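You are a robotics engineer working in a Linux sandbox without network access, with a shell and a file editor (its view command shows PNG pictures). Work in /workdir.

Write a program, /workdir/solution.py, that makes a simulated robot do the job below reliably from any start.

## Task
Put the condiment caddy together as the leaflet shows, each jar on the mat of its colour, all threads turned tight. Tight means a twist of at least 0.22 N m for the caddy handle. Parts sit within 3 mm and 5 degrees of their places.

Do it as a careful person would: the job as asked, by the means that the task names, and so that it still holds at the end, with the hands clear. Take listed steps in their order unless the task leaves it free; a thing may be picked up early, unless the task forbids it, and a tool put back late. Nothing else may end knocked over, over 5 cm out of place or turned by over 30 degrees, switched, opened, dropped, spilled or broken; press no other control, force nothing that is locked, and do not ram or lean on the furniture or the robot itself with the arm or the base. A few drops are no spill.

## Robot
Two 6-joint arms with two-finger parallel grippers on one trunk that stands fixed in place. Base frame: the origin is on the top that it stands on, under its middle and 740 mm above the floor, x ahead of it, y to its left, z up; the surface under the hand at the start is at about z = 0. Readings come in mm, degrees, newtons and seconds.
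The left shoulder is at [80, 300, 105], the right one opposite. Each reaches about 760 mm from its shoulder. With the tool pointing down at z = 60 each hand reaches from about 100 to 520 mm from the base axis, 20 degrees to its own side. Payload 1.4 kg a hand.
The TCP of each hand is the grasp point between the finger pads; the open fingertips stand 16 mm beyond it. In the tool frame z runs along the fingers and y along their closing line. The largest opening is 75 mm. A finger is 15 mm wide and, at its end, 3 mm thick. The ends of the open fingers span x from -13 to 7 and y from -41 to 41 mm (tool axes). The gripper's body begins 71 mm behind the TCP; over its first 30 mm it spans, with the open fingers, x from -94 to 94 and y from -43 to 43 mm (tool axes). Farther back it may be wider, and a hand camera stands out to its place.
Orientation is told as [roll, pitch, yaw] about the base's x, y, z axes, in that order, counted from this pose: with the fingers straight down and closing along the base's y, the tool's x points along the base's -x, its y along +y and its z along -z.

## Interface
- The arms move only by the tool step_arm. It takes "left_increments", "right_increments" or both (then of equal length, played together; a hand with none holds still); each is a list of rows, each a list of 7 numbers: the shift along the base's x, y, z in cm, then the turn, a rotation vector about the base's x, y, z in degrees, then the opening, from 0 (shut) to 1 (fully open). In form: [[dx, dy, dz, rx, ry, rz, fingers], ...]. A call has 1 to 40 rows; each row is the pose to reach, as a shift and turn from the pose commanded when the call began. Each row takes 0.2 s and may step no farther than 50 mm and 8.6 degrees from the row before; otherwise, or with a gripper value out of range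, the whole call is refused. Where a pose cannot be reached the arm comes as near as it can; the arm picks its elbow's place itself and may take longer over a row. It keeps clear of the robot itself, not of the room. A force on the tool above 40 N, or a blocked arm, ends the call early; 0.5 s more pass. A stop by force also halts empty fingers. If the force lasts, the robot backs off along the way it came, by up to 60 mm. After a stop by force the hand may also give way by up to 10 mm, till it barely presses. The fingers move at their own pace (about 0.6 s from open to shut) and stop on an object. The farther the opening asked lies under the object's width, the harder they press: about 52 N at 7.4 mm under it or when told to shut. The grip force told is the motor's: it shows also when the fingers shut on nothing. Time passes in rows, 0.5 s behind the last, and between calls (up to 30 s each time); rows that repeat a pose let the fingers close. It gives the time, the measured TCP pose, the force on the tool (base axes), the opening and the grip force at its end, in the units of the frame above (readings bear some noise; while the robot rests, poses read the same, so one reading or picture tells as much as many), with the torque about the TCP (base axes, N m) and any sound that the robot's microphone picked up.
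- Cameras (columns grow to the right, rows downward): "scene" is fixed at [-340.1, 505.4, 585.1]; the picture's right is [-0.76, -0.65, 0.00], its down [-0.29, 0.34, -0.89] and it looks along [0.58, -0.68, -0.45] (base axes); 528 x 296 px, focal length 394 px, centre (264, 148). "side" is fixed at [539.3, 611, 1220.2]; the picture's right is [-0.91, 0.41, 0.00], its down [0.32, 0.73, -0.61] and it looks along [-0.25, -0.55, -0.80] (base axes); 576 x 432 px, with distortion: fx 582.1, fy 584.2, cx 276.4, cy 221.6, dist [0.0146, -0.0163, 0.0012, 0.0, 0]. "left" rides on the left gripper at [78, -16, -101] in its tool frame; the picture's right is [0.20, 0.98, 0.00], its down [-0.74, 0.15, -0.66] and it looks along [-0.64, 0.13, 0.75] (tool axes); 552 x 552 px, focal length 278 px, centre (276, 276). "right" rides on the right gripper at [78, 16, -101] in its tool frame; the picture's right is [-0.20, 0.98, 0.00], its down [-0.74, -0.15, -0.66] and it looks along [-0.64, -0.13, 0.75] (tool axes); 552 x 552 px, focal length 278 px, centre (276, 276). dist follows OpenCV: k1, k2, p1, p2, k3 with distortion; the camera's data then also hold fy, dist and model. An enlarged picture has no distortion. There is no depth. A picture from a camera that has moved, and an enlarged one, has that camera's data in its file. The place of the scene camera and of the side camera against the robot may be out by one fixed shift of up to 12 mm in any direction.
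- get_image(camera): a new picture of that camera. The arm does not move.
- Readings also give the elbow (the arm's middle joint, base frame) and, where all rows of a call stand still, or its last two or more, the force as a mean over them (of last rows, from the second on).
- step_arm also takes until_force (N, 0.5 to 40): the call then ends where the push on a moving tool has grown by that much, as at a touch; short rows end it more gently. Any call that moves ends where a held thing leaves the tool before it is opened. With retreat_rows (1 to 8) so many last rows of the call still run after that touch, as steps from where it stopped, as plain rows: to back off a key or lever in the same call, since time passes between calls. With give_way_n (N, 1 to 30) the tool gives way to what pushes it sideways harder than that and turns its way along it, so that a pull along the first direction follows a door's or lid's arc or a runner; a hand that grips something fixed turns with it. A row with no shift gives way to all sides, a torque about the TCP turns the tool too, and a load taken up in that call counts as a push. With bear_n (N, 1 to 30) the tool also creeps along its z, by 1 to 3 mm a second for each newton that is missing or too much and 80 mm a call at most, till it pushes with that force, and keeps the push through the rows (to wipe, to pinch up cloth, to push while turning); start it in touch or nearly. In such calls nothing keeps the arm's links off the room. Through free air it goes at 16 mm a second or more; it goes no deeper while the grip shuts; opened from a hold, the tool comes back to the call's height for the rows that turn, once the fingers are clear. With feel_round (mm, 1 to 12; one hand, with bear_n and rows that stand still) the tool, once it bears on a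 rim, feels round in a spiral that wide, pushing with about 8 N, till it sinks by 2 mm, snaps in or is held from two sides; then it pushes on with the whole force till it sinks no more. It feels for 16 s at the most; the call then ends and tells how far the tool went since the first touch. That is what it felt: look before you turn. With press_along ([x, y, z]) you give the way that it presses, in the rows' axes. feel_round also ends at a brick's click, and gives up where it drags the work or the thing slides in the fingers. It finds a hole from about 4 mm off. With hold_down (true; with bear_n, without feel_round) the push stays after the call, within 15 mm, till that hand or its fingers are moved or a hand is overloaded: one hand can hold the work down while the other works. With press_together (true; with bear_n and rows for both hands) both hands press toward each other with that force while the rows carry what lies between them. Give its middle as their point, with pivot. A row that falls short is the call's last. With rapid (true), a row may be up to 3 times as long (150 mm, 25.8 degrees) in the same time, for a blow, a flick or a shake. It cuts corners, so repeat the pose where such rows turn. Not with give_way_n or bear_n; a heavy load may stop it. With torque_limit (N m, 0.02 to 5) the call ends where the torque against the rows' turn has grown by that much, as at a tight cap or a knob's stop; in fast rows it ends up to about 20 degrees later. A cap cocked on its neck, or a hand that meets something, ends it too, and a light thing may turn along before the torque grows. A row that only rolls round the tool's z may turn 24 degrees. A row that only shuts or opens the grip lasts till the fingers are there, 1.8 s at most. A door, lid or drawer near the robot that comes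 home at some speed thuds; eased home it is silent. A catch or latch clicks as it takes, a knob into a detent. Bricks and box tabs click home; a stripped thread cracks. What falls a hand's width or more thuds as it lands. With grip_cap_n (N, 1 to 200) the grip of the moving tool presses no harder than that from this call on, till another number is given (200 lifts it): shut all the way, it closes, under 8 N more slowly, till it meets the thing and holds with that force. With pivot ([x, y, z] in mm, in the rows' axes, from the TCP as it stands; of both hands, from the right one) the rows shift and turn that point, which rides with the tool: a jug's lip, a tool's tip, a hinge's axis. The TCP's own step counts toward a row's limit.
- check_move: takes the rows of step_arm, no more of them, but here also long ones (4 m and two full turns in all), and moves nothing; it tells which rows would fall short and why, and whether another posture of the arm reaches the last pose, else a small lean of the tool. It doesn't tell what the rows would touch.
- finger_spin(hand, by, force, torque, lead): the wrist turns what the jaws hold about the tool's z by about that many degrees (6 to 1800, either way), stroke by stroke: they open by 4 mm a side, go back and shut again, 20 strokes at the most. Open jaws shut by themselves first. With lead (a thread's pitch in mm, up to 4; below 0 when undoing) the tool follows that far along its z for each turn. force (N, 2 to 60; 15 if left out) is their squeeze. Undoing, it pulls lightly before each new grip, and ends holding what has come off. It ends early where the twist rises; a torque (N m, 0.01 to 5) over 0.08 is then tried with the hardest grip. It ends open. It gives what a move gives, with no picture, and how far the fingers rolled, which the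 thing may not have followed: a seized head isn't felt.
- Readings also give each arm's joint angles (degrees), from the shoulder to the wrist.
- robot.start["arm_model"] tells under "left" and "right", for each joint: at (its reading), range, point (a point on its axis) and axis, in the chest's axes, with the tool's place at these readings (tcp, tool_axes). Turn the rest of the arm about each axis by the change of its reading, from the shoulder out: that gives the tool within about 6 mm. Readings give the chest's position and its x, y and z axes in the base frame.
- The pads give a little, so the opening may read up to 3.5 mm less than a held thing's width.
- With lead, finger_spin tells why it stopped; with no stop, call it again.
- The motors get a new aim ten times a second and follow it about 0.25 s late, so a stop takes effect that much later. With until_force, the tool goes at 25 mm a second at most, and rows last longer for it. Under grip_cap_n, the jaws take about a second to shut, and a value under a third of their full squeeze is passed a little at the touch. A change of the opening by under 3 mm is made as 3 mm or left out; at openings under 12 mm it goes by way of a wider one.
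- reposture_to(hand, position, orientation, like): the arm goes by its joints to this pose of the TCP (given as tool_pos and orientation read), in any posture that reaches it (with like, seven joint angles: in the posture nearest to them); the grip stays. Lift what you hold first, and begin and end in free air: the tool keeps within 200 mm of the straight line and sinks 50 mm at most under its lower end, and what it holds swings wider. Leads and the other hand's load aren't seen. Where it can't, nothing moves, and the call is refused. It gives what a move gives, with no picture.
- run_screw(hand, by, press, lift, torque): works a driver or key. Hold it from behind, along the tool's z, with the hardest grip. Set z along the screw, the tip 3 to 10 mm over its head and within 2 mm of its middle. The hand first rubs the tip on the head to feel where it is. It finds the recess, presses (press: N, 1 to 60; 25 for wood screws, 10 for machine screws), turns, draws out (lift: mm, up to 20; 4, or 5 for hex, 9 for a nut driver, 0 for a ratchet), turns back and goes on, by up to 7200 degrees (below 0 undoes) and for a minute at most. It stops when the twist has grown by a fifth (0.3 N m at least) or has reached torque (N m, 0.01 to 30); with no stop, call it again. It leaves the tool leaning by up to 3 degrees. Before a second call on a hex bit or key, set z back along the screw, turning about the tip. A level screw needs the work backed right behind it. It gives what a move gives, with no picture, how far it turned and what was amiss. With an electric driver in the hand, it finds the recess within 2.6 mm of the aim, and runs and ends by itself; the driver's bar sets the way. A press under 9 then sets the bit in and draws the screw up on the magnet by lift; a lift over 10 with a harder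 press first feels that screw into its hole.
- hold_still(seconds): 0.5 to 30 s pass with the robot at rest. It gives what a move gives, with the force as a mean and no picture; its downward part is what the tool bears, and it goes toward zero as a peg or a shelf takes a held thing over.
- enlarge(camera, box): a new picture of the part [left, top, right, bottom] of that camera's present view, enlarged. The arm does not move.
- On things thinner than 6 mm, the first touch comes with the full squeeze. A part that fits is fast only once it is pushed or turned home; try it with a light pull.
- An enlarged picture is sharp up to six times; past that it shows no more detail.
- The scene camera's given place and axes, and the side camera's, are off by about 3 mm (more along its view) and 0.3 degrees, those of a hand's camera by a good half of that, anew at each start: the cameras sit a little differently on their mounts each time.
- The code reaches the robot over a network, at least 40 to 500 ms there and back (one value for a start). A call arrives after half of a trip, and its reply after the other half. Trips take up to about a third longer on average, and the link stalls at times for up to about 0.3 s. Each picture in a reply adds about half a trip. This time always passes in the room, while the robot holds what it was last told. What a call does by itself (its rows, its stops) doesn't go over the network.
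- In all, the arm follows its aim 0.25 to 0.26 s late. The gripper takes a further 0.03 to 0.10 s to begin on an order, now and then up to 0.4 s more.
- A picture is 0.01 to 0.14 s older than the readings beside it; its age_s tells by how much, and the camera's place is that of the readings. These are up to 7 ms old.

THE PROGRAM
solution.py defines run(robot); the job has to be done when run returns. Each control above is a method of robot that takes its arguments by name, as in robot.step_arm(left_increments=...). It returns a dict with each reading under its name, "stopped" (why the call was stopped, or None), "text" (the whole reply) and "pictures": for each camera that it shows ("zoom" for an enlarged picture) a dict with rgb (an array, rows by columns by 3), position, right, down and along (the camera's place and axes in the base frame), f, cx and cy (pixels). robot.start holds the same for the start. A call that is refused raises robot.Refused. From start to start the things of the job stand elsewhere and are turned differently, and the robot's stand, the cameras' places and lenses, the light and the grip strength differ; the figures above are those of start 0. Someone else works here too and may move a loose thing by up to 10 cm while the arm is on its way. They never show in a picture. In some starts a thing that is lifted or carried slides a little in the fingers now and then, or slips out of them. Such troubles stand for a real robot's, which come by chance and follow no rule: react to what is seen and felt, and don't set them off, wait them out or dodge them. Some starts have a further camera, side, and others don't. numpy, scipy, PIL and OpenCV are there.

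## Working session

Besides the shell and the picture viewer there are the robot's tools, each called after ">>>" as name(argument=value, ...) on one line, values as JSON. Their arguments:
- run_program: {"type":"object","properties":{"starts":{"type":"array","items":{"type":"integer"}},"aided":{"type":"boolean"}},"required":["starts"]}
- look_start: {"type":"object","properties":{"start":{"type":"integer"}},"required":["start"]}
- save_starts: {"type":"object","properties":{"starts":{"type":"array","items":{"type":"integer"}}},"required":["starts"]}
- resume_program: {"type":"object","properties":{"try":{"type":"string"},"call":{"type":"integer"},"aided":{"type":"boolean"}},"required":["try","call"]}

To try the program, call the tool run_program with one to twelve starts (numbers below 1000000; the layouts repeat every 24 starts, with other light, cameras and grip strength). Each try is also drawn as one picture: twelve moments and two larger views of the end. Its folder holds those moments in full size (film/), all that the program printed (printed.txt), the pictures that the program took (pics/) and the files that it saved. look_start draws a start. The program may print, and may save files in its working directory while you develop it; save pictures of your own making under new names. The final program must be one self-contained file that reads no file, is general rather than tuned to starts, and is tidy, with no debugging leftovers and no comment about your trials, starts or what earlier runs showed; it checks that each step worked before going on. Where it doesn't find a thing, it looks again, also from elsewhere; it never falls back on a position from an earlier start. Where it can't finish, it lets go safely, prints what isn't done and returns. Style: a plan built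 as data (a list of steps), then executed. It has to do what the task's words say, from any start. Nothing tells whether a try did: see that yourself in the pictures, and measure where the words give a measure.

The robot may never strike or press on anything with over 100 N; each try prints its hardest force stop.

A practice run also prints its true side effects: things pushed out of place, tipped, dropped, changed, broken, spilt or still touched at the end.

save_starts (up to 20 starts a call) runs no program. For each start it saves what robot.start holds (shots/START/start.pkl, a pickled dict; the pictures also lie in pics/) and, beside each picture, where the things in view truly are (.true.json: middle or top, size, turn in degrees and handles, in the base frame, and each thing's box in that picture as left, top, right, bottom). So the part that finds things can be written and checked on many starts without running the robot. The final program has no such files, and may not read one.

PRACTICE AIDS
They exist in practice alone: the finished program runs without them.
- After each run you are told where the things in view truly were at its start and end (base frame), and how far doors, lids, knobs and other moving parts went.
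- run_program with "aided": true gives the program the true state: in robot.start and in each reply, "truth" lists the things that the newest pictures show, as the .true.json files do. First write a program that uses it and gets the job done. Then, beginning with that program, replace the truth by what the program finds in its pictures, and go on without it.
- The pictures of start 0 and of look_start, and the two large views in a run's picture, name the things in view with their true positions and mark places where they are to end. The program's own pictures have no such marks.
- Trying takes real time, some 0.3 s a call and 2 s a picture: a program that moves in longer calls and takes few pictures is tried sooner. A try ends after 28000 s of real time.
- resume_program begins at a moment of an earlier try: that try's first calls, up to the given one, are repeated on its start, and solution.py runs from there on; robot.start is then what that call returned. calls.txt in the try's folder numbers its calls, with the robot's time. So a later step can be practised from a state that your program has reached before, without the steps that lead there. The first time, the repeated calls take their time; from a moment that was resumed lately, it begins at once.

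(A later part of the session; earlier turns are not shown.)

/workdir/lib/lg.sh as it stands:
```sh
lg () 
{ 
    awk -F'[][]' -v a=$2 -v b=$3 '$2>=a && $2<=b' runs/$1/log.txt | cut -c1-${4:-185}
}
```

```bash
cd /workdir; . lib/lg.sh; lg 031_start106 313 414 190 | grep -v "w0.0" | head -70;  lg 031_start106 458 474 190
```

```text
[313] DROPPED spoon from [ 443.3 -474.2  105.6] rel base [289.  85.] w0
[313] LANDED condiment spoon [425.0, -563.0, 73.0] rel [376.  61.  72.] tilt 30
[313] SNAP dropped t=753
[313] TROUBLE dropped
[330] shown ring plate [ 340.6 -189.7   49.7] 0.90
[330] cand spoon 8 v 33 g 103s 0.25[ 455 -607   32] l85
[336] cand spoon 11 v 1 g 3s
[336] stock 8 views; missing ['spoon'] gone []
[378] cand spoon 20 v 33 g 135s 0.40[ 323 -388   23] l100 0.28[ 467 -618   27] l89
[384] cand spoon 23 v 1 g 2s
[390] cand spoon 23 v 1 g 2s
[390] stock 20 views; missing ['spoon'] gone []
[390] shown spoon [ 428.1 -267.    14.1] 0.87
[390] shown spoon [ 263.9 -275.7   12.9] 0.77
[390] CARRY spoon 3  r 23.0 [ 379. -363.] [244.  44.  15.   0.] [330. 117. -76.   0.] spot [ 354. -462.]
[391]     r 21 rows  at [ 283.8 -397.9   82.3] miss [ 0.5  0.8  5.   0.6  0.1 -0.2] F [-0.9  1.  -0.5] T [-1.  2. -6.] w35.0 
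[392]   fit#78 spoon  q0.69 moved [ 0.6  1.1  0.1 -0.   0.   0.2] at [ 379.6 -362.4    8.4] err [-0.5  0.7  2.9] tilt 90 yaw 179
[393]     r 5 rows  at [ 282.9 -396.9   46.8] miss [-1.   1.  -0.6 -0.1  0.1  0.2] F [ 1.4 -0.7  1.3] T [4. 0. 3.] w35.0 
[394]     r 8 rows {'until_force': 12.0} at [ 285.2 -399.5   18.2] miss [ 1.3 -1.7 -1.2 -0.1 -0.2  0.1] F [0.8 0.1 0.8] T [4. 1. 1.] w35.0 
[395]   fit#79 spoon  q0.65 moved [-0.6 -0.7  0.1  0.   0.   0.3] at [ 379.1 -363.1    8.5] err [-0.9 -0.2  3. ] tilt 90 yaw 180
[396]     r 2 rows  at [ 283.4 -397.4   18.2] miss [-0.1  1.6 -1.4  0.1  0.3  0. ] F [ 2.5 -1.   1.7] T [ 2. -2.  4.] w35.0 
[397]     r 2 rows  at [ 281.7 -400.2   19.4] miss [-1.8 -1.2 -0.1  0.3  0.1 -0.2] F [-0.7  0.1 -0.8] T [-1.  0. -5.] w35.0 
[398]     r 2 rows  at [ 283.9 -398.1   20.5] miss [ 0.4  0.9  1.  -0.2 -0.1 -0. ] F [-1.2  0.6 -0.7] T [0. 1. 4.] w35.0 
[399]     r 2 rows  at [ 284.3 -397.7   20.8] miss [ 0.4  0.4  0.3 -0.2  0.   0.1] F [0.6 0.4 0.5] T [-1.  0. -1.] w4.8 
[401] TRUTHMOVE condiment spoon [ 325. -384.   36.] 86
[401]     r 6 rows  at [ 283.9 -398.2   48.5] miss [-0.4 -0.5 -0.3  0.   0.1 -0.2] F [-0.1 -0.1 -1.4] T [4. 0. 0.] w4.8 
[402]   fit#80 spoon held q0.00 moved [-0. -0.  0. -0.  0.  0.] at [ 378.4 -363.    35.9] err [-2.2  1.5 -1. ] tilt 86 yaw 176 | STEADY [0. 0. 0. 0. 0. 0.] err [-2.2  1.5 -1. ] tilt 86 yaw 1
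[403] TRUTHMOVE condiment spoon [ 367. -462.  125.] 7
[403]     r 25 rows  at [ 360.5 -448.   167.2] miss [ 6.5  0.2 13.2  1.2 -6.   0.3] F [-1.1 -2.8  3.9] T [  1. -21.   2.] w4.8 
[404]   fit#81 spoon held q0.24 moved [ 0.  -0.5  2.3  0.2  0.   1.5] at [ 371.5 -459.6   69. ] err [-1.   0.4  3.9] tilt 7 yaw 1 | STEADY [0. 0. 0. 0. 0. 0.] err [-1.6  0.4  1.6] tilt 7 yaw
[404]   fit#82 rack  q0.79 moved [-0.1  2.1 -0.   0.   0.  -0.1] at [ 377.6 -508.2    1.4] 
[405] TRUTHMOVE condiment spoon [ 438. -262.   71.] 10
[405]     r 8 rows  at [ 368.  -442.9  159.7] miss [ 14.    3.2  21.8   0.7 -10.1   0.2] F [-1.4 -6.1  9.5] T [ -2. -56.   4.] w4.8 
[406] TROUBLE the right arm refused a move: row 1 steps farther than a row can; nothing moved
[407] TRUTHMOVE condiment spoon [ 274. -284.   71.] 12
[407]     r 6 rows  at [ 367.3 -442.9  165.9] miss [-0.7  0.  -5.8 -0.   0.4 -0. ] F [ 1. -4.  7.] T [  4. -60.  -2.] w4.8 
[408]     r 5 rows  at [ 353.3 -444.3  186.6] miss [-13.9  -1.4 -19.3  -0.9  10.3  -0.1] F [ 0.8 -2.   2.9] T [  6. -17.   0.] w4.8 
[409] TRUTHMOVE condiment spoon [ 393. -420.  102.] 7
[409]     r 10 rows  at [ 392.4 -406.1  145. ] miss [-6.3 -1.2 -8.7 -1.5  4.8 -0.1] F [0.7 2.2 1.3] T [-2.  1. -3.] w4.8 
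[410]   fit#83 spoon held q0.00 moved [ 0. -0.  0. -0. -0. -0.] at [ 387.4 -422.2   44.8] err [-1.6  1.3  2.6] tilt 7 yaw -2 | taken
[410]   fit#84 rack  q0.64 moved [ 1.4  0.3 -0.1  0.  -0.   0.3] at [ 378.9 -507.9    1.4] 
[411]     r 4 rows  at [ 397.9 -404.   135.4] miss [-1.7  0.5 -2.2 -0.5  1.4  0.1] F [-1.8 -0.3  0.7] T [-6.  4.  3.] w4.8 
[412]   fit#85 spoon held q0.63 moved [ 0.  -0.2 -8.2  0.   0.   0.9] at [ 399.2 -418.3   26.6] err [-0.7  1.4 -6.2] tilt 5 yaw -1 | taken
[412]   fit#86 rack  q0.71 moved [ 0.2  0.1 -0.   0.  -0.  -0.1] at [ 379.2 -507.8    1.3] 
[413]     r 3 rows  at [ 401.9 -404.9  141.9] miss [ 2.3 -0.3  1.1  0.1 -0.6  0.3] F [-1.3 -0.7 -0.5] T [2. 3. 0.] w4.8 
[414]     r 2 rows  at [ 400.1 -404.4  141.9] miss [ 0.6  0.2  1.1  0.1 -0.5 -0.1] F [-1.3 -0.4  0.6] T [0. 2. 1.] w4.8 
[458] cand spoon 11 v 2 g 19s 0.51[ 401 -410   69] l5
[458] stock 8 views; missing [] gone []
[458]    + spoon [ 436.9 -600.     5. ] -17 90 err [-4.1 -1.  -0. ] tilt 90 yaw 180
[458]    + spoon [ 401.1 -410.4   69. ] 104 6 err [-1.9  3.6  0. ] tilt 7 yaw 2
[458] shown spoon [ 427.1 -266.9   14.5] 0.92
[458] shown spoon [ 262.8 -274.1   13.1] 0.62
[458] CARRY spoon 3  r 2.6 [ 401. -418.] [356.  32.  18.  -5.] [406. -26.  20.   0.] 
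[459]     r 18 rows  at [ 401.6 -409.3  172.6] miss [ 2.6 -0.4  0.4  0.4 -0.1  0. ] F [ 1.1 -0.4  2. ] T [-2.  4. -3.] w35.0 
[460]   fit#91 rack  q0.85 moved [ 0.4  0.3  0.3  0.1 -0.1  0.2] at [ 377.5 -510.7    1.1] 
[460]   fit#92 spoon  q0.47 moved [ 0.2 -1.5  0.  -0.4  0.  -0. ] at [ 401.  -419.6    9.7] err [-1.6  2.7  0.5] tilt 7 yaw 2
[461]     r 5 rows  at [ 398.3 -408.6  143.3] miss [-1.1  0.9  0.6  0.1 -0.4 -0. ] F [ 2.5 -0.5  1.2] T [ 1.  4. -5.] w35.0 
[462]     r 8 rows {'until_force': 12.0} at [ 399.3 -410.4  115. ] miss [-0.1 -0.9  0.3 -0.1 -0.2  0.2] F [-0.4 -0.4  0.6] T [3. 2. 1.] w35.0 
[463]   fit#93 rack  q0.85 moved [ 0.2  0.2 -0.3  0.1  0.  -0.1] at [ 377.7 -510.5    0.8] 
[463]   fit#94 spoon  q0.85 moved [-0.  -1.3  0.  -1.1 -0.4  0. ] at [ 401.2 -420.8    9.6] err [-1.7  2.5  0.1] tilt 7 yaw 2
[464]     r 2 rows  at [ 399.8 -407.5  113.2] miss [ 0.8  1.2 -1.1  0.   0.5 -0.1] F [ 1.4 -0.3  0.1] T [3. 0. 1.] w35.0 
[465]     r 2 rows  at [ 399.3 -408.   113.3] miss [-0.5 -0.5  0.1 -0.3  0.   0. ] F [ 1.6 -1.   1.2] T [ 0.  3. -3.] w20.0 
[466]     r 6 rows  at [ 394.4 -402.2  135. ] miss [-4.8  5.9 -6.2  1.6  1.1  0.2] F [-1.7 -0.6 -5.8] T [ 19. -10.   5.] w20.0 
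[467]   fit#95 spoon held q0.68 moved [ 0.  -0.   0.7 -0.3  0.  -0. ] at [ 394.4 -411.7   31.6] err [-2.7  2.3  1.4] tilt 6 yaw 2 | STEADY [ 0.1 -0.5  0.  -0.2 -0.1  0.1] err [-2.6  2.3  0.7
[468] TRUTHMOVE condiment spoon [ 428. -104.  147.] 6
[468]     r 19 rows  at [ 421.2 -107.4  193. ] miss [ 5.9 -4.   6.6 -1.7 -1.  -0.2] F [6.1 3.5 3.7] T [-1.  2.  0.] w19.8 
[469]   fit#96 spoon held q0.20 moved [ 0.   0.6 -1.4  0.   0.   0.8] at [ 426.  -109.3   87.3] err [-3.2 -2.7  0.4] tilt 6 yaw 4 | STEADY [0. 0. 0. 0. 0. 0.] err [-3.2 -3.4  1.8] tilt 6 yaw
[469]   fit#97 ring plate  q0.03 moved [ 1.2  1.3 -0.1  0.   0.   0.4] at [ 341.6 -187.5   49.8] err [-0.5  1.5  1. ] tilt 0 yaw -2
[469] TROUBLE the ring plate is not where it should be
[470]     r 5 rows  at [ 420.2 -107.6  232.1] miss [-1.  -0.1 -0.9 -0.1  0.3  0.1] F [2.3 0.6 2. ] T [-1.  3. -2.] w19.8 
[471] TRUTHMOVE condiment spoon [ 408. -417.  112.] 7
[471]     r 17 rows  at [ 400.  -419.9  158. ] miss [ 0.9 -0.4  0.9  0.4  0.1 -0.2] F [ 2.4 -0.2  0.7] T [0. 3. 3.] w19.8 
[472]   fit#98 spoon held q0.19 moved [ 0.   0.1 -1.3  0.  -0.   0.3] at [ 402.1 -419.9   52.2] err [-6.1 -3.8  0.5] tilt 7 yaw 4 | STEADY [0. 0. 0. 0. 0. 0.] err [-6.2 -3.9  1.7] tilt 7 yaw
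[472]   fit#99 rack  q0.01 moved [-0.6  3.6 -0.   0.   0.  -2.2] at [ 377.1 -507.     0.8] 
[472] TROUBLE the rack is not where it should be
[473]     r 5 rows  at [ 397.7 -420.4  167.9] miss [-2.3 -0.5 -2.1  0.  -0.  -0.1] F [ 0.2  0.  -0.3] T [-3.  2.  1.] w19.8 
[474]     r 5 rows  at [ 398.2 -418.9  210.2] miss [ 0.4  1.5  2.3 -0.1 -0.3  0.2] F [-4.9  0.9 -4.7] T [-3. -1.  4.] w19.8 
```

```bash
cd /workdir; . lib/lg.sh; lg 031_start99 297 308 200 ; lg 031_start99 331 407 200 | cut -c1-175
```

```text
[297] cand spoon 7 v 1 g 2s 0.54[ 250 -184    4] l91
[297] stock 4 views; missing [] gone []
[297]    + spoon [ 250.3 -184.     4.1] -80 91 err [ 0.3 -2.  -0.9] tilt 90 yaw 0
[297] shown spoon [154.3 100.9  13. ] 0.71
[297] shown spoon [316.2  71.4  12.5] 0.85
[297] CARRY spoon 3  l 10.5 [374. -86.] [432. 123. -30.   0.] [624.   4.  58.  -0.] spot [ 356. -262.]
[298]     r 18 rows  at [ 105.4 -692.7  246.3] miss [ 1.4  2.4  1.7  0.3 -0.  -0.5] F [-0.5  4.7 -4. ] T [-5. -2. -4.] w0.0 
[299]     l 25 rows  at [385.9  14.2  78.3] miss [-1.1 -3.1  2.   0.6 -0.1  0.2] F [0.5 0.4 1.4] T [5. 4. 1.] w35.0 
[300]   fit#76 spoon  q0.83 moved [ 0.3 -1.5  0.5  0.  -0.  -0.4] at [374.1 -87.3   4.7] err [ 1.3 -0.9  1.1] tilt 90 yaw -180
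[301]     l 5 rows  at [388.8  17.6  46.7] miss [ 0.7  1.9 -0.2  0.3 -0.1  0.4] F [ 1.5 -0.5  1.2] T [ 6.  5. -6.] w35.0 
[302]     l 8 rows {'until_force': 12.0} at [387.7  15.5  18.8] miss [-0.4 -0.2 -0.1 -0.1 -0.2 -0.1] F [ 1.  -0.3  1.3] T [ 2. -1. -2.] w35.0 
[303]   fit#77 spoon  q0.82 moved [ 0.5  0.5  0.8  0.1  0.  -0. ] at [374.6 -86.9   5.5] err [ 1.8 -0.4  2. ] tilt 90 yaw -180
[304]     l 2 rows  at [387.4  16.   18.2] miss [-0.3  0.5 -0.6 -0.1  0.  -0.3] F [-1.2  0.6  1. ] T [3. 4. 4.] w20.2 
[305] TRUTHMOVE condiment spoon [380. -27.  28.] 90
[305]     l 6 rows  at [386.8  16.8  42.1] miss [-0.4  0.8 -4.   0.4  0.8 -0. ] F [ 0.2  0.1 -0.8] T [4. 2. 1.] w20.0 
[306]   fit#78 spoon held q0.95 moved [-0.2  0.4  0.3  0.1  0.2  0.9] at [373.8 -86.1  29.6] err [3.2 0.5 3.2] tilt 90 yaw -180 | STEADY [ 1.2 -0.2  0.   0.   0.1  0.9] err [3.1 0.7 2.7] tilt 90 yaw 1
[307] TRUTHMOVE condiment spoon [331. -19.   5.] 90
[307] NOTE stopped in row 6 (left hand): the held thing left the tool; the commanded pose is now the measured one ['heard: thud', 'stopped in row 6 (left hand): the held thing left the tool; the comma
[307] TROUBLE the left arm was stopped: stopped in row 6 (left hand): the held thing left the tool; the commanded pose is now the measured one
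[308]     l 5 rows  at [387.5  16.1 213.4] miss [-0.5  0.5 -0.5  0.1  0.3 -0.1] F [-2.4  2.1 -1.6] T [-4.  2.  0.] w0.0 
[331] cand spoon 11 v 2 g 5s 0.53[333 -18   3] l88
[331] stock 8 views; missing [] gone []
[331]    + spoon [333.2 -18.2   3.4] 170 89 err [ 2.2  0.8 -1.6] tilt 90 yaw -180
[331] shown spoon [154.7 100.8  13.7] 0.68
[331] shown spoon [316.6  70.9  12.9] 0.82
[331] CARRY spoon 3  l 8.2 [ 309. -171.] [ 529. -106.  -20.    0.] [316.   6. -19.   0.] spot [361. 318.]
[332]     r 23 rows  at [ 104.9 -697.1  245.2] miss [ 0.9 -2.   0.5  0.3  0.  -0.2] F [ 1.1 -7.4  6.4] T [ 5.  4. -1.] w0.0 
[333]     l 39 rows  at [ 289.9 -178.4   84.1] miss [-5.  -4.5  7.4 -1.1  0.6 -0.6] F [-1.   5.6 -0.9] T [-4.  1. -2.] w23.0 
[334]   fit#79 spoon  q0.98 moved [ 0.7  0.4  0.  -0.  -0.   0.4] at [ 310.  -171.1    5. ] err [ 1.  -1.2 -1. ] tilt 90 yaw 1
[335]     l 5 rows  at [ 298.1 -171.6   45.3] miss [ 2.6  2.  -1.5  0.7 -0.2  0.3] F [-2.2  4.1 -1.1] T [-6. -3. -2.] w23.0 
[336]     l 8 rows {'until_force': 12.0} at [ 295.5 -172.7   16.5] miss [ 0.   0.9 -2.2  0.3 -0.   0.2] F [ 1.2 -3.5  0.6] T [2. 3. 1.] w23.0 
[337]   fit#80 spoon  q0.88 moved [-1.2 -1.6  0.1 -0.   0.  -0.4] at [ 308.8 -172.7    5.1] err [-0.3 -2.4 -0.8] tilt 90 yaw 0
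[338]     l 2 rows  at [ 294.7 -174.4   16.8] miss [ 0.4  0.7 -2.   0.2 -0.1 -0.2] F [ 0.3 -1.8 -0.2] T [ 3. -1.  4.] w23.0 
[339]     l 2 rows  at [ 294.5 -174.7   18.7] miss [-0.1 -0.3  1.9 -0.1  0.2 -0.1] F [ 0.   1.8 -0.8] T [ 2. -6.  0.] w8.6 
[340] TRUTHMOVE condiment spoon [ 249. -182.   37.] 91
[340]     l 6 rows  at [ 294.2 -174.9   49.2] miss [-0.3 -0.3  2.5 -0.6 -0.2 -0. ] F [ 0.1  3.2 -0.9] T [-7. -5.  4.] w8.6 
[341]   fit#81 spoon held q0.00 moved [-0.  0.  0.  0. -0. -0.] at [ 308.4 -172.5   35.6] err [ 0.4 -2.3 -2.4] tilt 91 yaw 0 | STEADY [-0.  0.  0.  0.  0.  0.] err [ 0.4 -2.3 
[342] TRUTHMOVE condiment spoon [420. 328.  33.] 88
[342]     l 32 rows  at [373.9 320.4  43.1] miss [-0.7 -0.3  0.1  0.  -0.9  0.2] F [0.4 0.4 1.4] T [ 0.  5. -2.] w8.6 
[343]   fit#82 spoon held q0.97 moved [-0.   0.3 -0.5  0.1  0.  -1. ] at [360.2 318.4  28.5] err [-0.6  1.4 -3.2] tilt 88 yaw -0 | STEADY [-0.1  0.5 -0.   0.1  0.  -0.9] err [
[344] TRUTHMOVE condiment spoon [420. 327.  13.] 89
[344]     l 5 rows  at [373.7 320.5  24.6] miss [-1.1  0.1 -2.4 -0.1  0.5 -0.2] F [-1.3 -1.1 -0.3] T [-4.  2. -3.] w8.6 
[345]   fit#83 spoon held q0.92 moved [-0.   0.1 -0.5  0.   0.  -0.4] at [359.6 318.6  10.3] err [-1.2  2.7 -3.1] tilt 89 yaw -0 | STEADY [-0.   0.2 -0.   0.   0.  -0.3] err [
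[346]     l 3 rows  at [375.  320.7  22.5] miss [ 0.2  0.3  0.6 -0.2 -0.  -0.4] F [0.2 0.  0.1] T [ 4.  6. -4.] w8.6 
[347]     l 4 rows {'until_force': 12.0} at [374.8 320.9  16.9] miss [ 0.   0.5  1.   0.1 -0.2  0.3] F [-0.3  0.1  1.6] T [1. 3. 1.] w8.6 
[347] SNAP put t=958
[348] TRUTHMOVE condiment spoon [421. 328.   5.] 90
[348]     l 2 rows  at [374.8 320.5  16.9] miss [ 0.  -0.4 -0.  -0.2 -0.   0.2] F [-0.8 -0.7  0.5] T [ 2.  4. -5.] w22.7 
[349]     l 7 rows  at [373.5 321.2  74.1] miss [-1.2  0.7 -2.9  0.   0.5  0.1] F [-0.2  0.  -0.5] T [ 1. -3.  5.] w22.7 
[350]   fit#84 spoon  q0.77 moved [-1.1  0.8  0.3  0.  -0.1  0.7] at [359.8 319.1   5.3] err [-2.2  3.5  0.9] tilt 90 yaw -0
[350] CARRY spoon 3  l 10.9 [360. 319.] [401.   5. -10.  -0.] [623.  23.  80.  -0.] spot [ 356. -263.]
[351]     l 7 rows  at [470.3 338.9  76.4] miss [10.9  1.2 -0.3  0.2 -3.4 -0. ] F [-9.6 -1.6 -4.2] T [  4. -28.  -4.] w34.7 
[352]   fit#85 spoon  q0.72 moved [ 0.7 -0.2  0.   0.  -0.  -0. ] at [360.5 318.9   5.3] err [-1.5  3.2  0.9] tilt 90 yaw -0
[353]     l 5 rows  at [460.4 338.1  44.2] miss [ 0.3  0.6 -2.4 -0.1  0.5  0. ] F [ 1.1 -0.9  0.2] T [  1. -17.   2.] w34.7 
[354]     l 8 rows {'until_force': 12.0} at [450.3 335.   20.9] miss [-9.8 -2.4  2.3 -0.2  2.8  0. ] F [1.6 0.8 0.9] T [ 1.  0. -1.] w34.7 
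[355]   fit#86 spoon  q0.74 moved [ 0.9 -1.4  1.   0.  -0.1  0.1] at [361.5 317.5   6.3] err [-0.6  2.   2.1] tilt 90 yaw -0
[356]     l 2 rows  at [460.2 336.3  18.9] miss [-0.7 -0.  -1.   0.1 -0.   0.1] F [ 2.9 -0.2  0.5] T [ 0.  3. -3.] w34.7 
[357] TRUTHMOVE condiment spoon [424. 334.  11.] 85
[357]     l 2 rows  at [461.4 341.2  34.3] miss [ 1.1  4.9 15.3  1.1 -1.7 -0.1] F [0.9 0.6 1.1] T [ 6.  8. -5.] w3.8 
[359]     l 6 rows  at [461.  338.5  52. ] miss [ -0.2  -2.7 -10.2  -0.4   0.8  -0.1] F [-3.3 -0.5 -0.3] T [ 7. -3.  2.] w4.2 
[360]   fit#87 spoon held q0.79 moved [ 0.4 -0.8  0.3 -0.5 -2.3 -1.2] at [361.1 321.2  22. ] err [-2.7  0.7 -3.7] tilt 87 yaw -19 | STEADY [-0.1  0.6 -0.  -0.5 -0.1 -1. ] err 
[361] TRUTHMOVE condiment spoon [ 348. -262.  117.] 2
[361]     l 32 rows  at [ 332.3 -246.2  154.6] miss [-2.7 -1.7 -1.5  0.2  0.7 -0.6] F [ 0.1 -0.2  0.7] T [ 7.  3. -2.] w4.2 
[362]   fit#88 spoon held q0.83 moved [-0.  -0.1  2.7  0.2 -0.  -0.9] at [ 351.2 -264.2   54.3] err [ 4.8 -3.1 -2.5] tilt 2 yaw -15 | STEADY [-0.1 -0.1 -0.   0.2 -0.1 -0.9] er
[363]     l 5 rows  at [ 335.3 -245.2  138.4] miss [ 0.3 -0.8 -1.6  0.2 -0.3 -0.4] F [0.3 0.6 1.5] T [ 2.  3. -2.] w4.2 
[364]   fit#89 spoon held q0.84 moved [-0.  -0.   2.8  0.  -0.  -0.4] at [ 356.1 -263.4   38.6] err [ 4.1 -2.9 -2.1] tilt 3 yaw -16 | STEADY [-0.1 -0.1 -0.   0.  -0.  -0.4] er
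[364]   fit#90 rack  q0.56 moved [-10.8   2.9  -0.1  -0.    0.   -1.8] at [ 368.8 -307.8    1.4] 
[365]     l 4 rows  at [ 328.5 -239.9  132.5] miss [ 2.1  0.2 -2.5  0.4  0.3  0.4] F [ 1.6 -6.2 -0.9] T [7. 1. 7.] w4.2 
[366]     l 2 rows  at [ 326.6 -240.2  132.5] miss [ 0.3 -0.1 -2.5  0.   0.   0.1] F [ 1.4 -2.2  0.7] T [0. 1. 7.] w4.2 
[367]     l 2 rows  at [ 326.  -240.2  134.4] miss [-0.3 -0.1 -0.5 -0.2 -0.1 -0. ] F [ 0.5 -0.4 -2.1] T [-3.  0.  3.] w4.2 
[368]     l 5 rows {'until_force': 12.0} at [ 326.4 -239.6  129.3] miss [ 0.   0.5  6.3 -0.4 -0.1 -0.2] F [ 1.5 -4.6  0.4] T [1. 0. 5.] w4.2 
[369]     l 7 rows {'until_force': 12.0} at [ 326.5 -243.8  124.2] miss [ 0.1 -3.7 15.2 -2.7 -1.   0.1] F [-0.2  1.6  2.8] T [ 5. -2.  1.] w4.2 
[370]     l 5 rows  at [ 323.5 -237.3  127.1] miss [ -0.9   1.3 -12.9   1.8   0.8  -0.1] F [-0.6  0.1 -0.6] T [-7. -1. -3.] w4.2 
[371]     l 2 rows  at [ 323.9 -236.7  134. ] miss [-0.6  1.8 -6.   1.1  0.5 -0. ] F [-1.5  2.7 -1.9] T [-7. -4. -2.] w4.2 
[372]     l 2 rows  at [ 324.1 -238.5  140. ] miss [-0.3  0.   0.   0.4  0.  -0.1] F [ 0.9 -0.9  0.2] T [ 9.  1. -4.] w4.2 
[373]   fit#91 spoon held q0.84 moved [-0.   0.   3.6  0.5  0.   0.5] at [ 345.1 -255.3   40.8] err [ 4.1 -3.8 -1. ] tilt 1 yaw -14 | STEADY [ 0.7  0.9 -0.   0.4 -0.3  0.5] er
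[374]     l 3 rows  at [ 324.5 -238.1  138.2] miss [ 0.1  0.5  3.2 -0.5 -0.2  0.2] F [-0.9  0.3  0.3] T [9. 0. 0.] w4.2 
[375]     l 2 rows  at [ 324.1 -238.1  132.5] miss [-0.3  0.4 -2.5 -0.  -0.   0.1] F [-0.1 -0.2 -0.1] T [ 0. -1.  1.] w4.2 
[376]     l 2 rows  at [ 325.1 -238.   133. ] miss [ 0.7  0.6 -2.   0.4  0.1  0.1] F [-0.1  0.7 -1. ] T [-3. -1.  3.] w4.2 
[377]     l 2 rows  at [ 324.4 -239.   133.5] miss [ 0.  -0.5 -1.5  0.4  0.1 -0.1] F [-0.3 -1.  -1.4] T [-5. -2.  0.] w4.2 
[378]     l 5 rows {'until_force': 12.0} at [ 323.7 -239.2  130.2] miss [-0.7 -0.6  7.2 -0.7 -0.1 -0.2] F [0.2 0.3 1. ] T [2. 1. 1.] w4.2 
[379]     l 4 rows {'until_force': 12.0} at [ 324.5 -238.2  125.5] miss [ 0.1  0.3  2.5 -0.8 -0.1  0.2] F [-1.9  4.6  1.9] T [ 3.  3. -2.] w4.2 
[380]     l 6 rows {'until_force': 12.0} at [ 326.3 -241.7  124.2] miss [ 1.9 -3.1 15.2 -2.7 -1.   0.1] F [ 0.4 -2.2  2.9] T [5. 3. 5.] w4.2 
[381]     l 5 rows  at [ 329.5 -241.   127.1] miss [  1.2   0.7 -12.9   1.4   0.6   0.1] F [-0.3  0.9 -0.7] T [-8.  0.  4.] w4.2 
[382]     l 2 rows  at [ 328.2 -240.4  132.3] miss [-0.   1.3 -7.7  1.7  0.1 -0. ] F [ 0.1 -1.7 -0.7] T [3. 0. 4.] w4.2 
[383]     l 2 rows  at [ 328.3 -240.3  140.8] miss [0.1 1.5 0.8 0.3 0.1 0. ] F [ 0.1 -1.7  0.2] T [ 5.  1. -1.] w4.2 
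[384]   fit#92 spoon held q0.82 moved [-0.  -0.1  1.6  0.5  0.  -0.8] at [ 347.9 -258.8   39.6] err [ 6.2 -4.1 -3.1] tilt 1 yaw -14 | STEADY [ 0.3  0.4 -0.   0.4 -0.3 -0.7] er
[385]     l 4 rows  at [ 327.6 -241.3  137.5] miss [-0.7  0.3  2.5  0.1  0.1 -0. ] F [0.2 3.  1.2] T [ 2. -1. -7.] w4.2 
[386]     l 2 rows  at [ 328.1 -241.5  133.7] miss [-0.3  0.1 -1.3  0.1 -0.  -0.1] F [-1.5  5.  -0.3] T [ 1. -5. -1.] w4.2 
[387]     l 5 rows {'until_force': 12.0} at [ 328.5 -241.6  125.8] miss [ 0.2  0.   2.8 -0.6 -0.2 -0.1] F [ 1.  -0.9  2.1] T [ 7.  0. -2.] w4.2 
[388]     l 6 rows {'until_force': 12.0} at [ 329.4 -244.9  124.2] miss [ 1.1 -3.3 15.2 -2.6 -0.9  0.1] F [1.2 0.6 2.2] T [10.  2.  3.] w4.2 
[389]     l 6 rows  at [ 320.7 -237.2  127.2] miss [ -1.8  -0.2 -12.8   1.6   0.7  -0.3] F [ 0.  -0.9 -0.4] T [-5. -3. -2.] w4.2 
[390]     l 2 rows  at [ 322.3 -235.8  133.3] miss [-0.2  1.2 -6.7  1.   0.4 -0.1] F [-0.1 -0.5 -1.1] T [-7. -1. -3.] w4.2 
[391]     l 2 rows  at [ 322.4 -236.5  136.6] miss [-0.1  0.5 -3.4  0.7  0.1  0.2] F [ 0.4  0.4 -1.4] T [1. 3. 3.] w4.2 
[392]   fit#93 spoon held q0.83 moved [-0.   0.   3.3 -0.2 -0.   0.2] at [ 342.2 -254.2   37. ] err [ 5.1 -4.4 -0.8] tilt 1 yaw -13 | STEADY [-0.1 -0.1  0.  -0.1  0.1  0.2] er
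[392]   fit#94 rack  q0.83 moved [ 9.6 -2.2 -1.1 -0.1 -0.   1.3] at [ 378.3 -310.     0.3] 
[393]     l 4 rows  at [ 331.7 -238.1  137.3] miss [ 1.2  2.   3.5 -0.  -0.   0.1] F [-0.6  1.7  0. ] T [ 3. -1. -1.] w4.2 
[394]     l 2 rows  at [ 330.9 -240.4  133. ] miss [ 0.5 -0.3 -0.8  0.1 -0.   0.1] F [-0.2  1.5  0.9] T [ 4. -1.  0.] w4.2 
[395]     l 5 rows {'until_force': 12.0} at [ 330.3 -238.9  125.9] miss [-0.1  1.2  4.1 -0.6 -0.1 -0. ] F [-0.1 -0.7  1.3] T [ 7. -3.  2.] w4.2 
[396]     l 6 rows {'until_force': 12.0} at [ 331.2 -243.8  124.3] miss [ 0.7 -3.7 16.5 -2.8 -0.9  0.2] F [0.5 0.8 3. ] T [9. 3. 0.] w4.2 
[397]     l 5 rows  at [ 336.7 -246.1  126.8] miss [ -1.7   0.1 -12.1   1.3   0.5  -0.4] F [-0.5  0.8 -0.3] T [-13.   0.   1.] w4.2 
[398]     l 2 rows  at [ 339.2 -243.7  127.9] miss [  0.8   2.6 -11.    2.2   0.6   0.2] F [-1.5  4.  -0.7] T [-9.  0.  1.] w4.2 
[399]     l 2 rows  at [ 338.8 -246.4  140.5] miss [ 0.4 -0.2  1.6 -0.2 -0.1  0.2] F [ 1.  -1.  -0.1] T [ 2.  2. -4.] w4.2 
[400]   fit#95 spoon held q0.82 moved [-0.  -0.   2.4  0.5  0.  -0.2] at [ 360.  -264.6   40.3] err [ 6.7 -4.  -2.5] tilt 0 yaw -14 | STEADY [ 0.5  0.7 -0.   0.4 -0.3 -0.1] er
[401]     l 4 rows  at [ 338.8 -245.1  136.9] miss [ 0.4  1.1  3.  -0.2 -0.3 -0. ] F [-0.2 -0.2  0.9] T [ 3. -1.  4.] w4.2 
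[402]     l 2 rows  at [ 337.  -246.1  132.3] miss [-1.4  0.  -1.5  0.2 -0.1 -0. ] F [-0.2 -0.6  0.1] T [ 2.  4. -2.] w4.2 
[403]     l 2 rows  at [ 338.7 -245.7  132.7] miss [ 0.2  0.5 -1.1  0.1  0.1  0.1] F [-0.7  1.3 -0.2] T [ 3. -2.  1.] w4.2 
[404]     l 5 rows {'until_force': 12.0} at [ 339.2 -246.4  126. ] miss [ 0.8 -0.2  4.2 -0.6  0.1 -0.1] F [ 0.6 -4.4  0. ] T [ 8. -1.  8.] w4.2 
[405]     l 6 rows {'until_force': 12.0} at [ 338.8 -248.5  121.6] miss [ 0.4 -2.3 13.8 -1.8 -0.5  0.2] F [0.2 0.4 2.1] T [ 5. -2.  1.] w4.2 
[406] TRUTHMOVE condiment spoon [ 498. -388.    5.] 90
[406] NOTE stopped in row 6 (left hand): the held thing left the tool; the commanded pose is now the measured one ['stopped in row 6 (left hand): the held thing left the tool;
[406] TROUBLE the left arm was stopped: stopped in row 6 (left hand): the held thing left the tool; the commanded pose is now the measured one
[407]     l 5 rows  at [ 334.9 -240.5  152.4] miss [ 0.6 -0.5 -5.1  0.5  0.2  0.1] F [-0.5  0.2 -1.2] T [-3.  0.  4.] w0.0 
```

```bash
cd /workdir && ls && wc -l src/* && cat build.sh
```

```text
__pycache__
bak
both.sh
build.sh
cal1.py
cal2.py
cal3.py
cases
dev
exp.py
jarcases.pkl
lib
o.sh
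pics
runs
shots
solution.py
src
start0
tr.py
  192 src/a_geometry.py
  182 src/b_things.py
  291 src/c_vision.py
  145 src/d_arm.py
  167 src/e_survey.py
  295 src/f_planning.py
  276 src/g_bench.py
  376 src/h_job.py
 1924 total
#!/bin/bash
cd /workdir; cat src/*.py > solution.py; if [ -n "$1" ]; then cat dev/rec.py "$@" >> solution.py; fi; python3 -m py_compile solution.py
```

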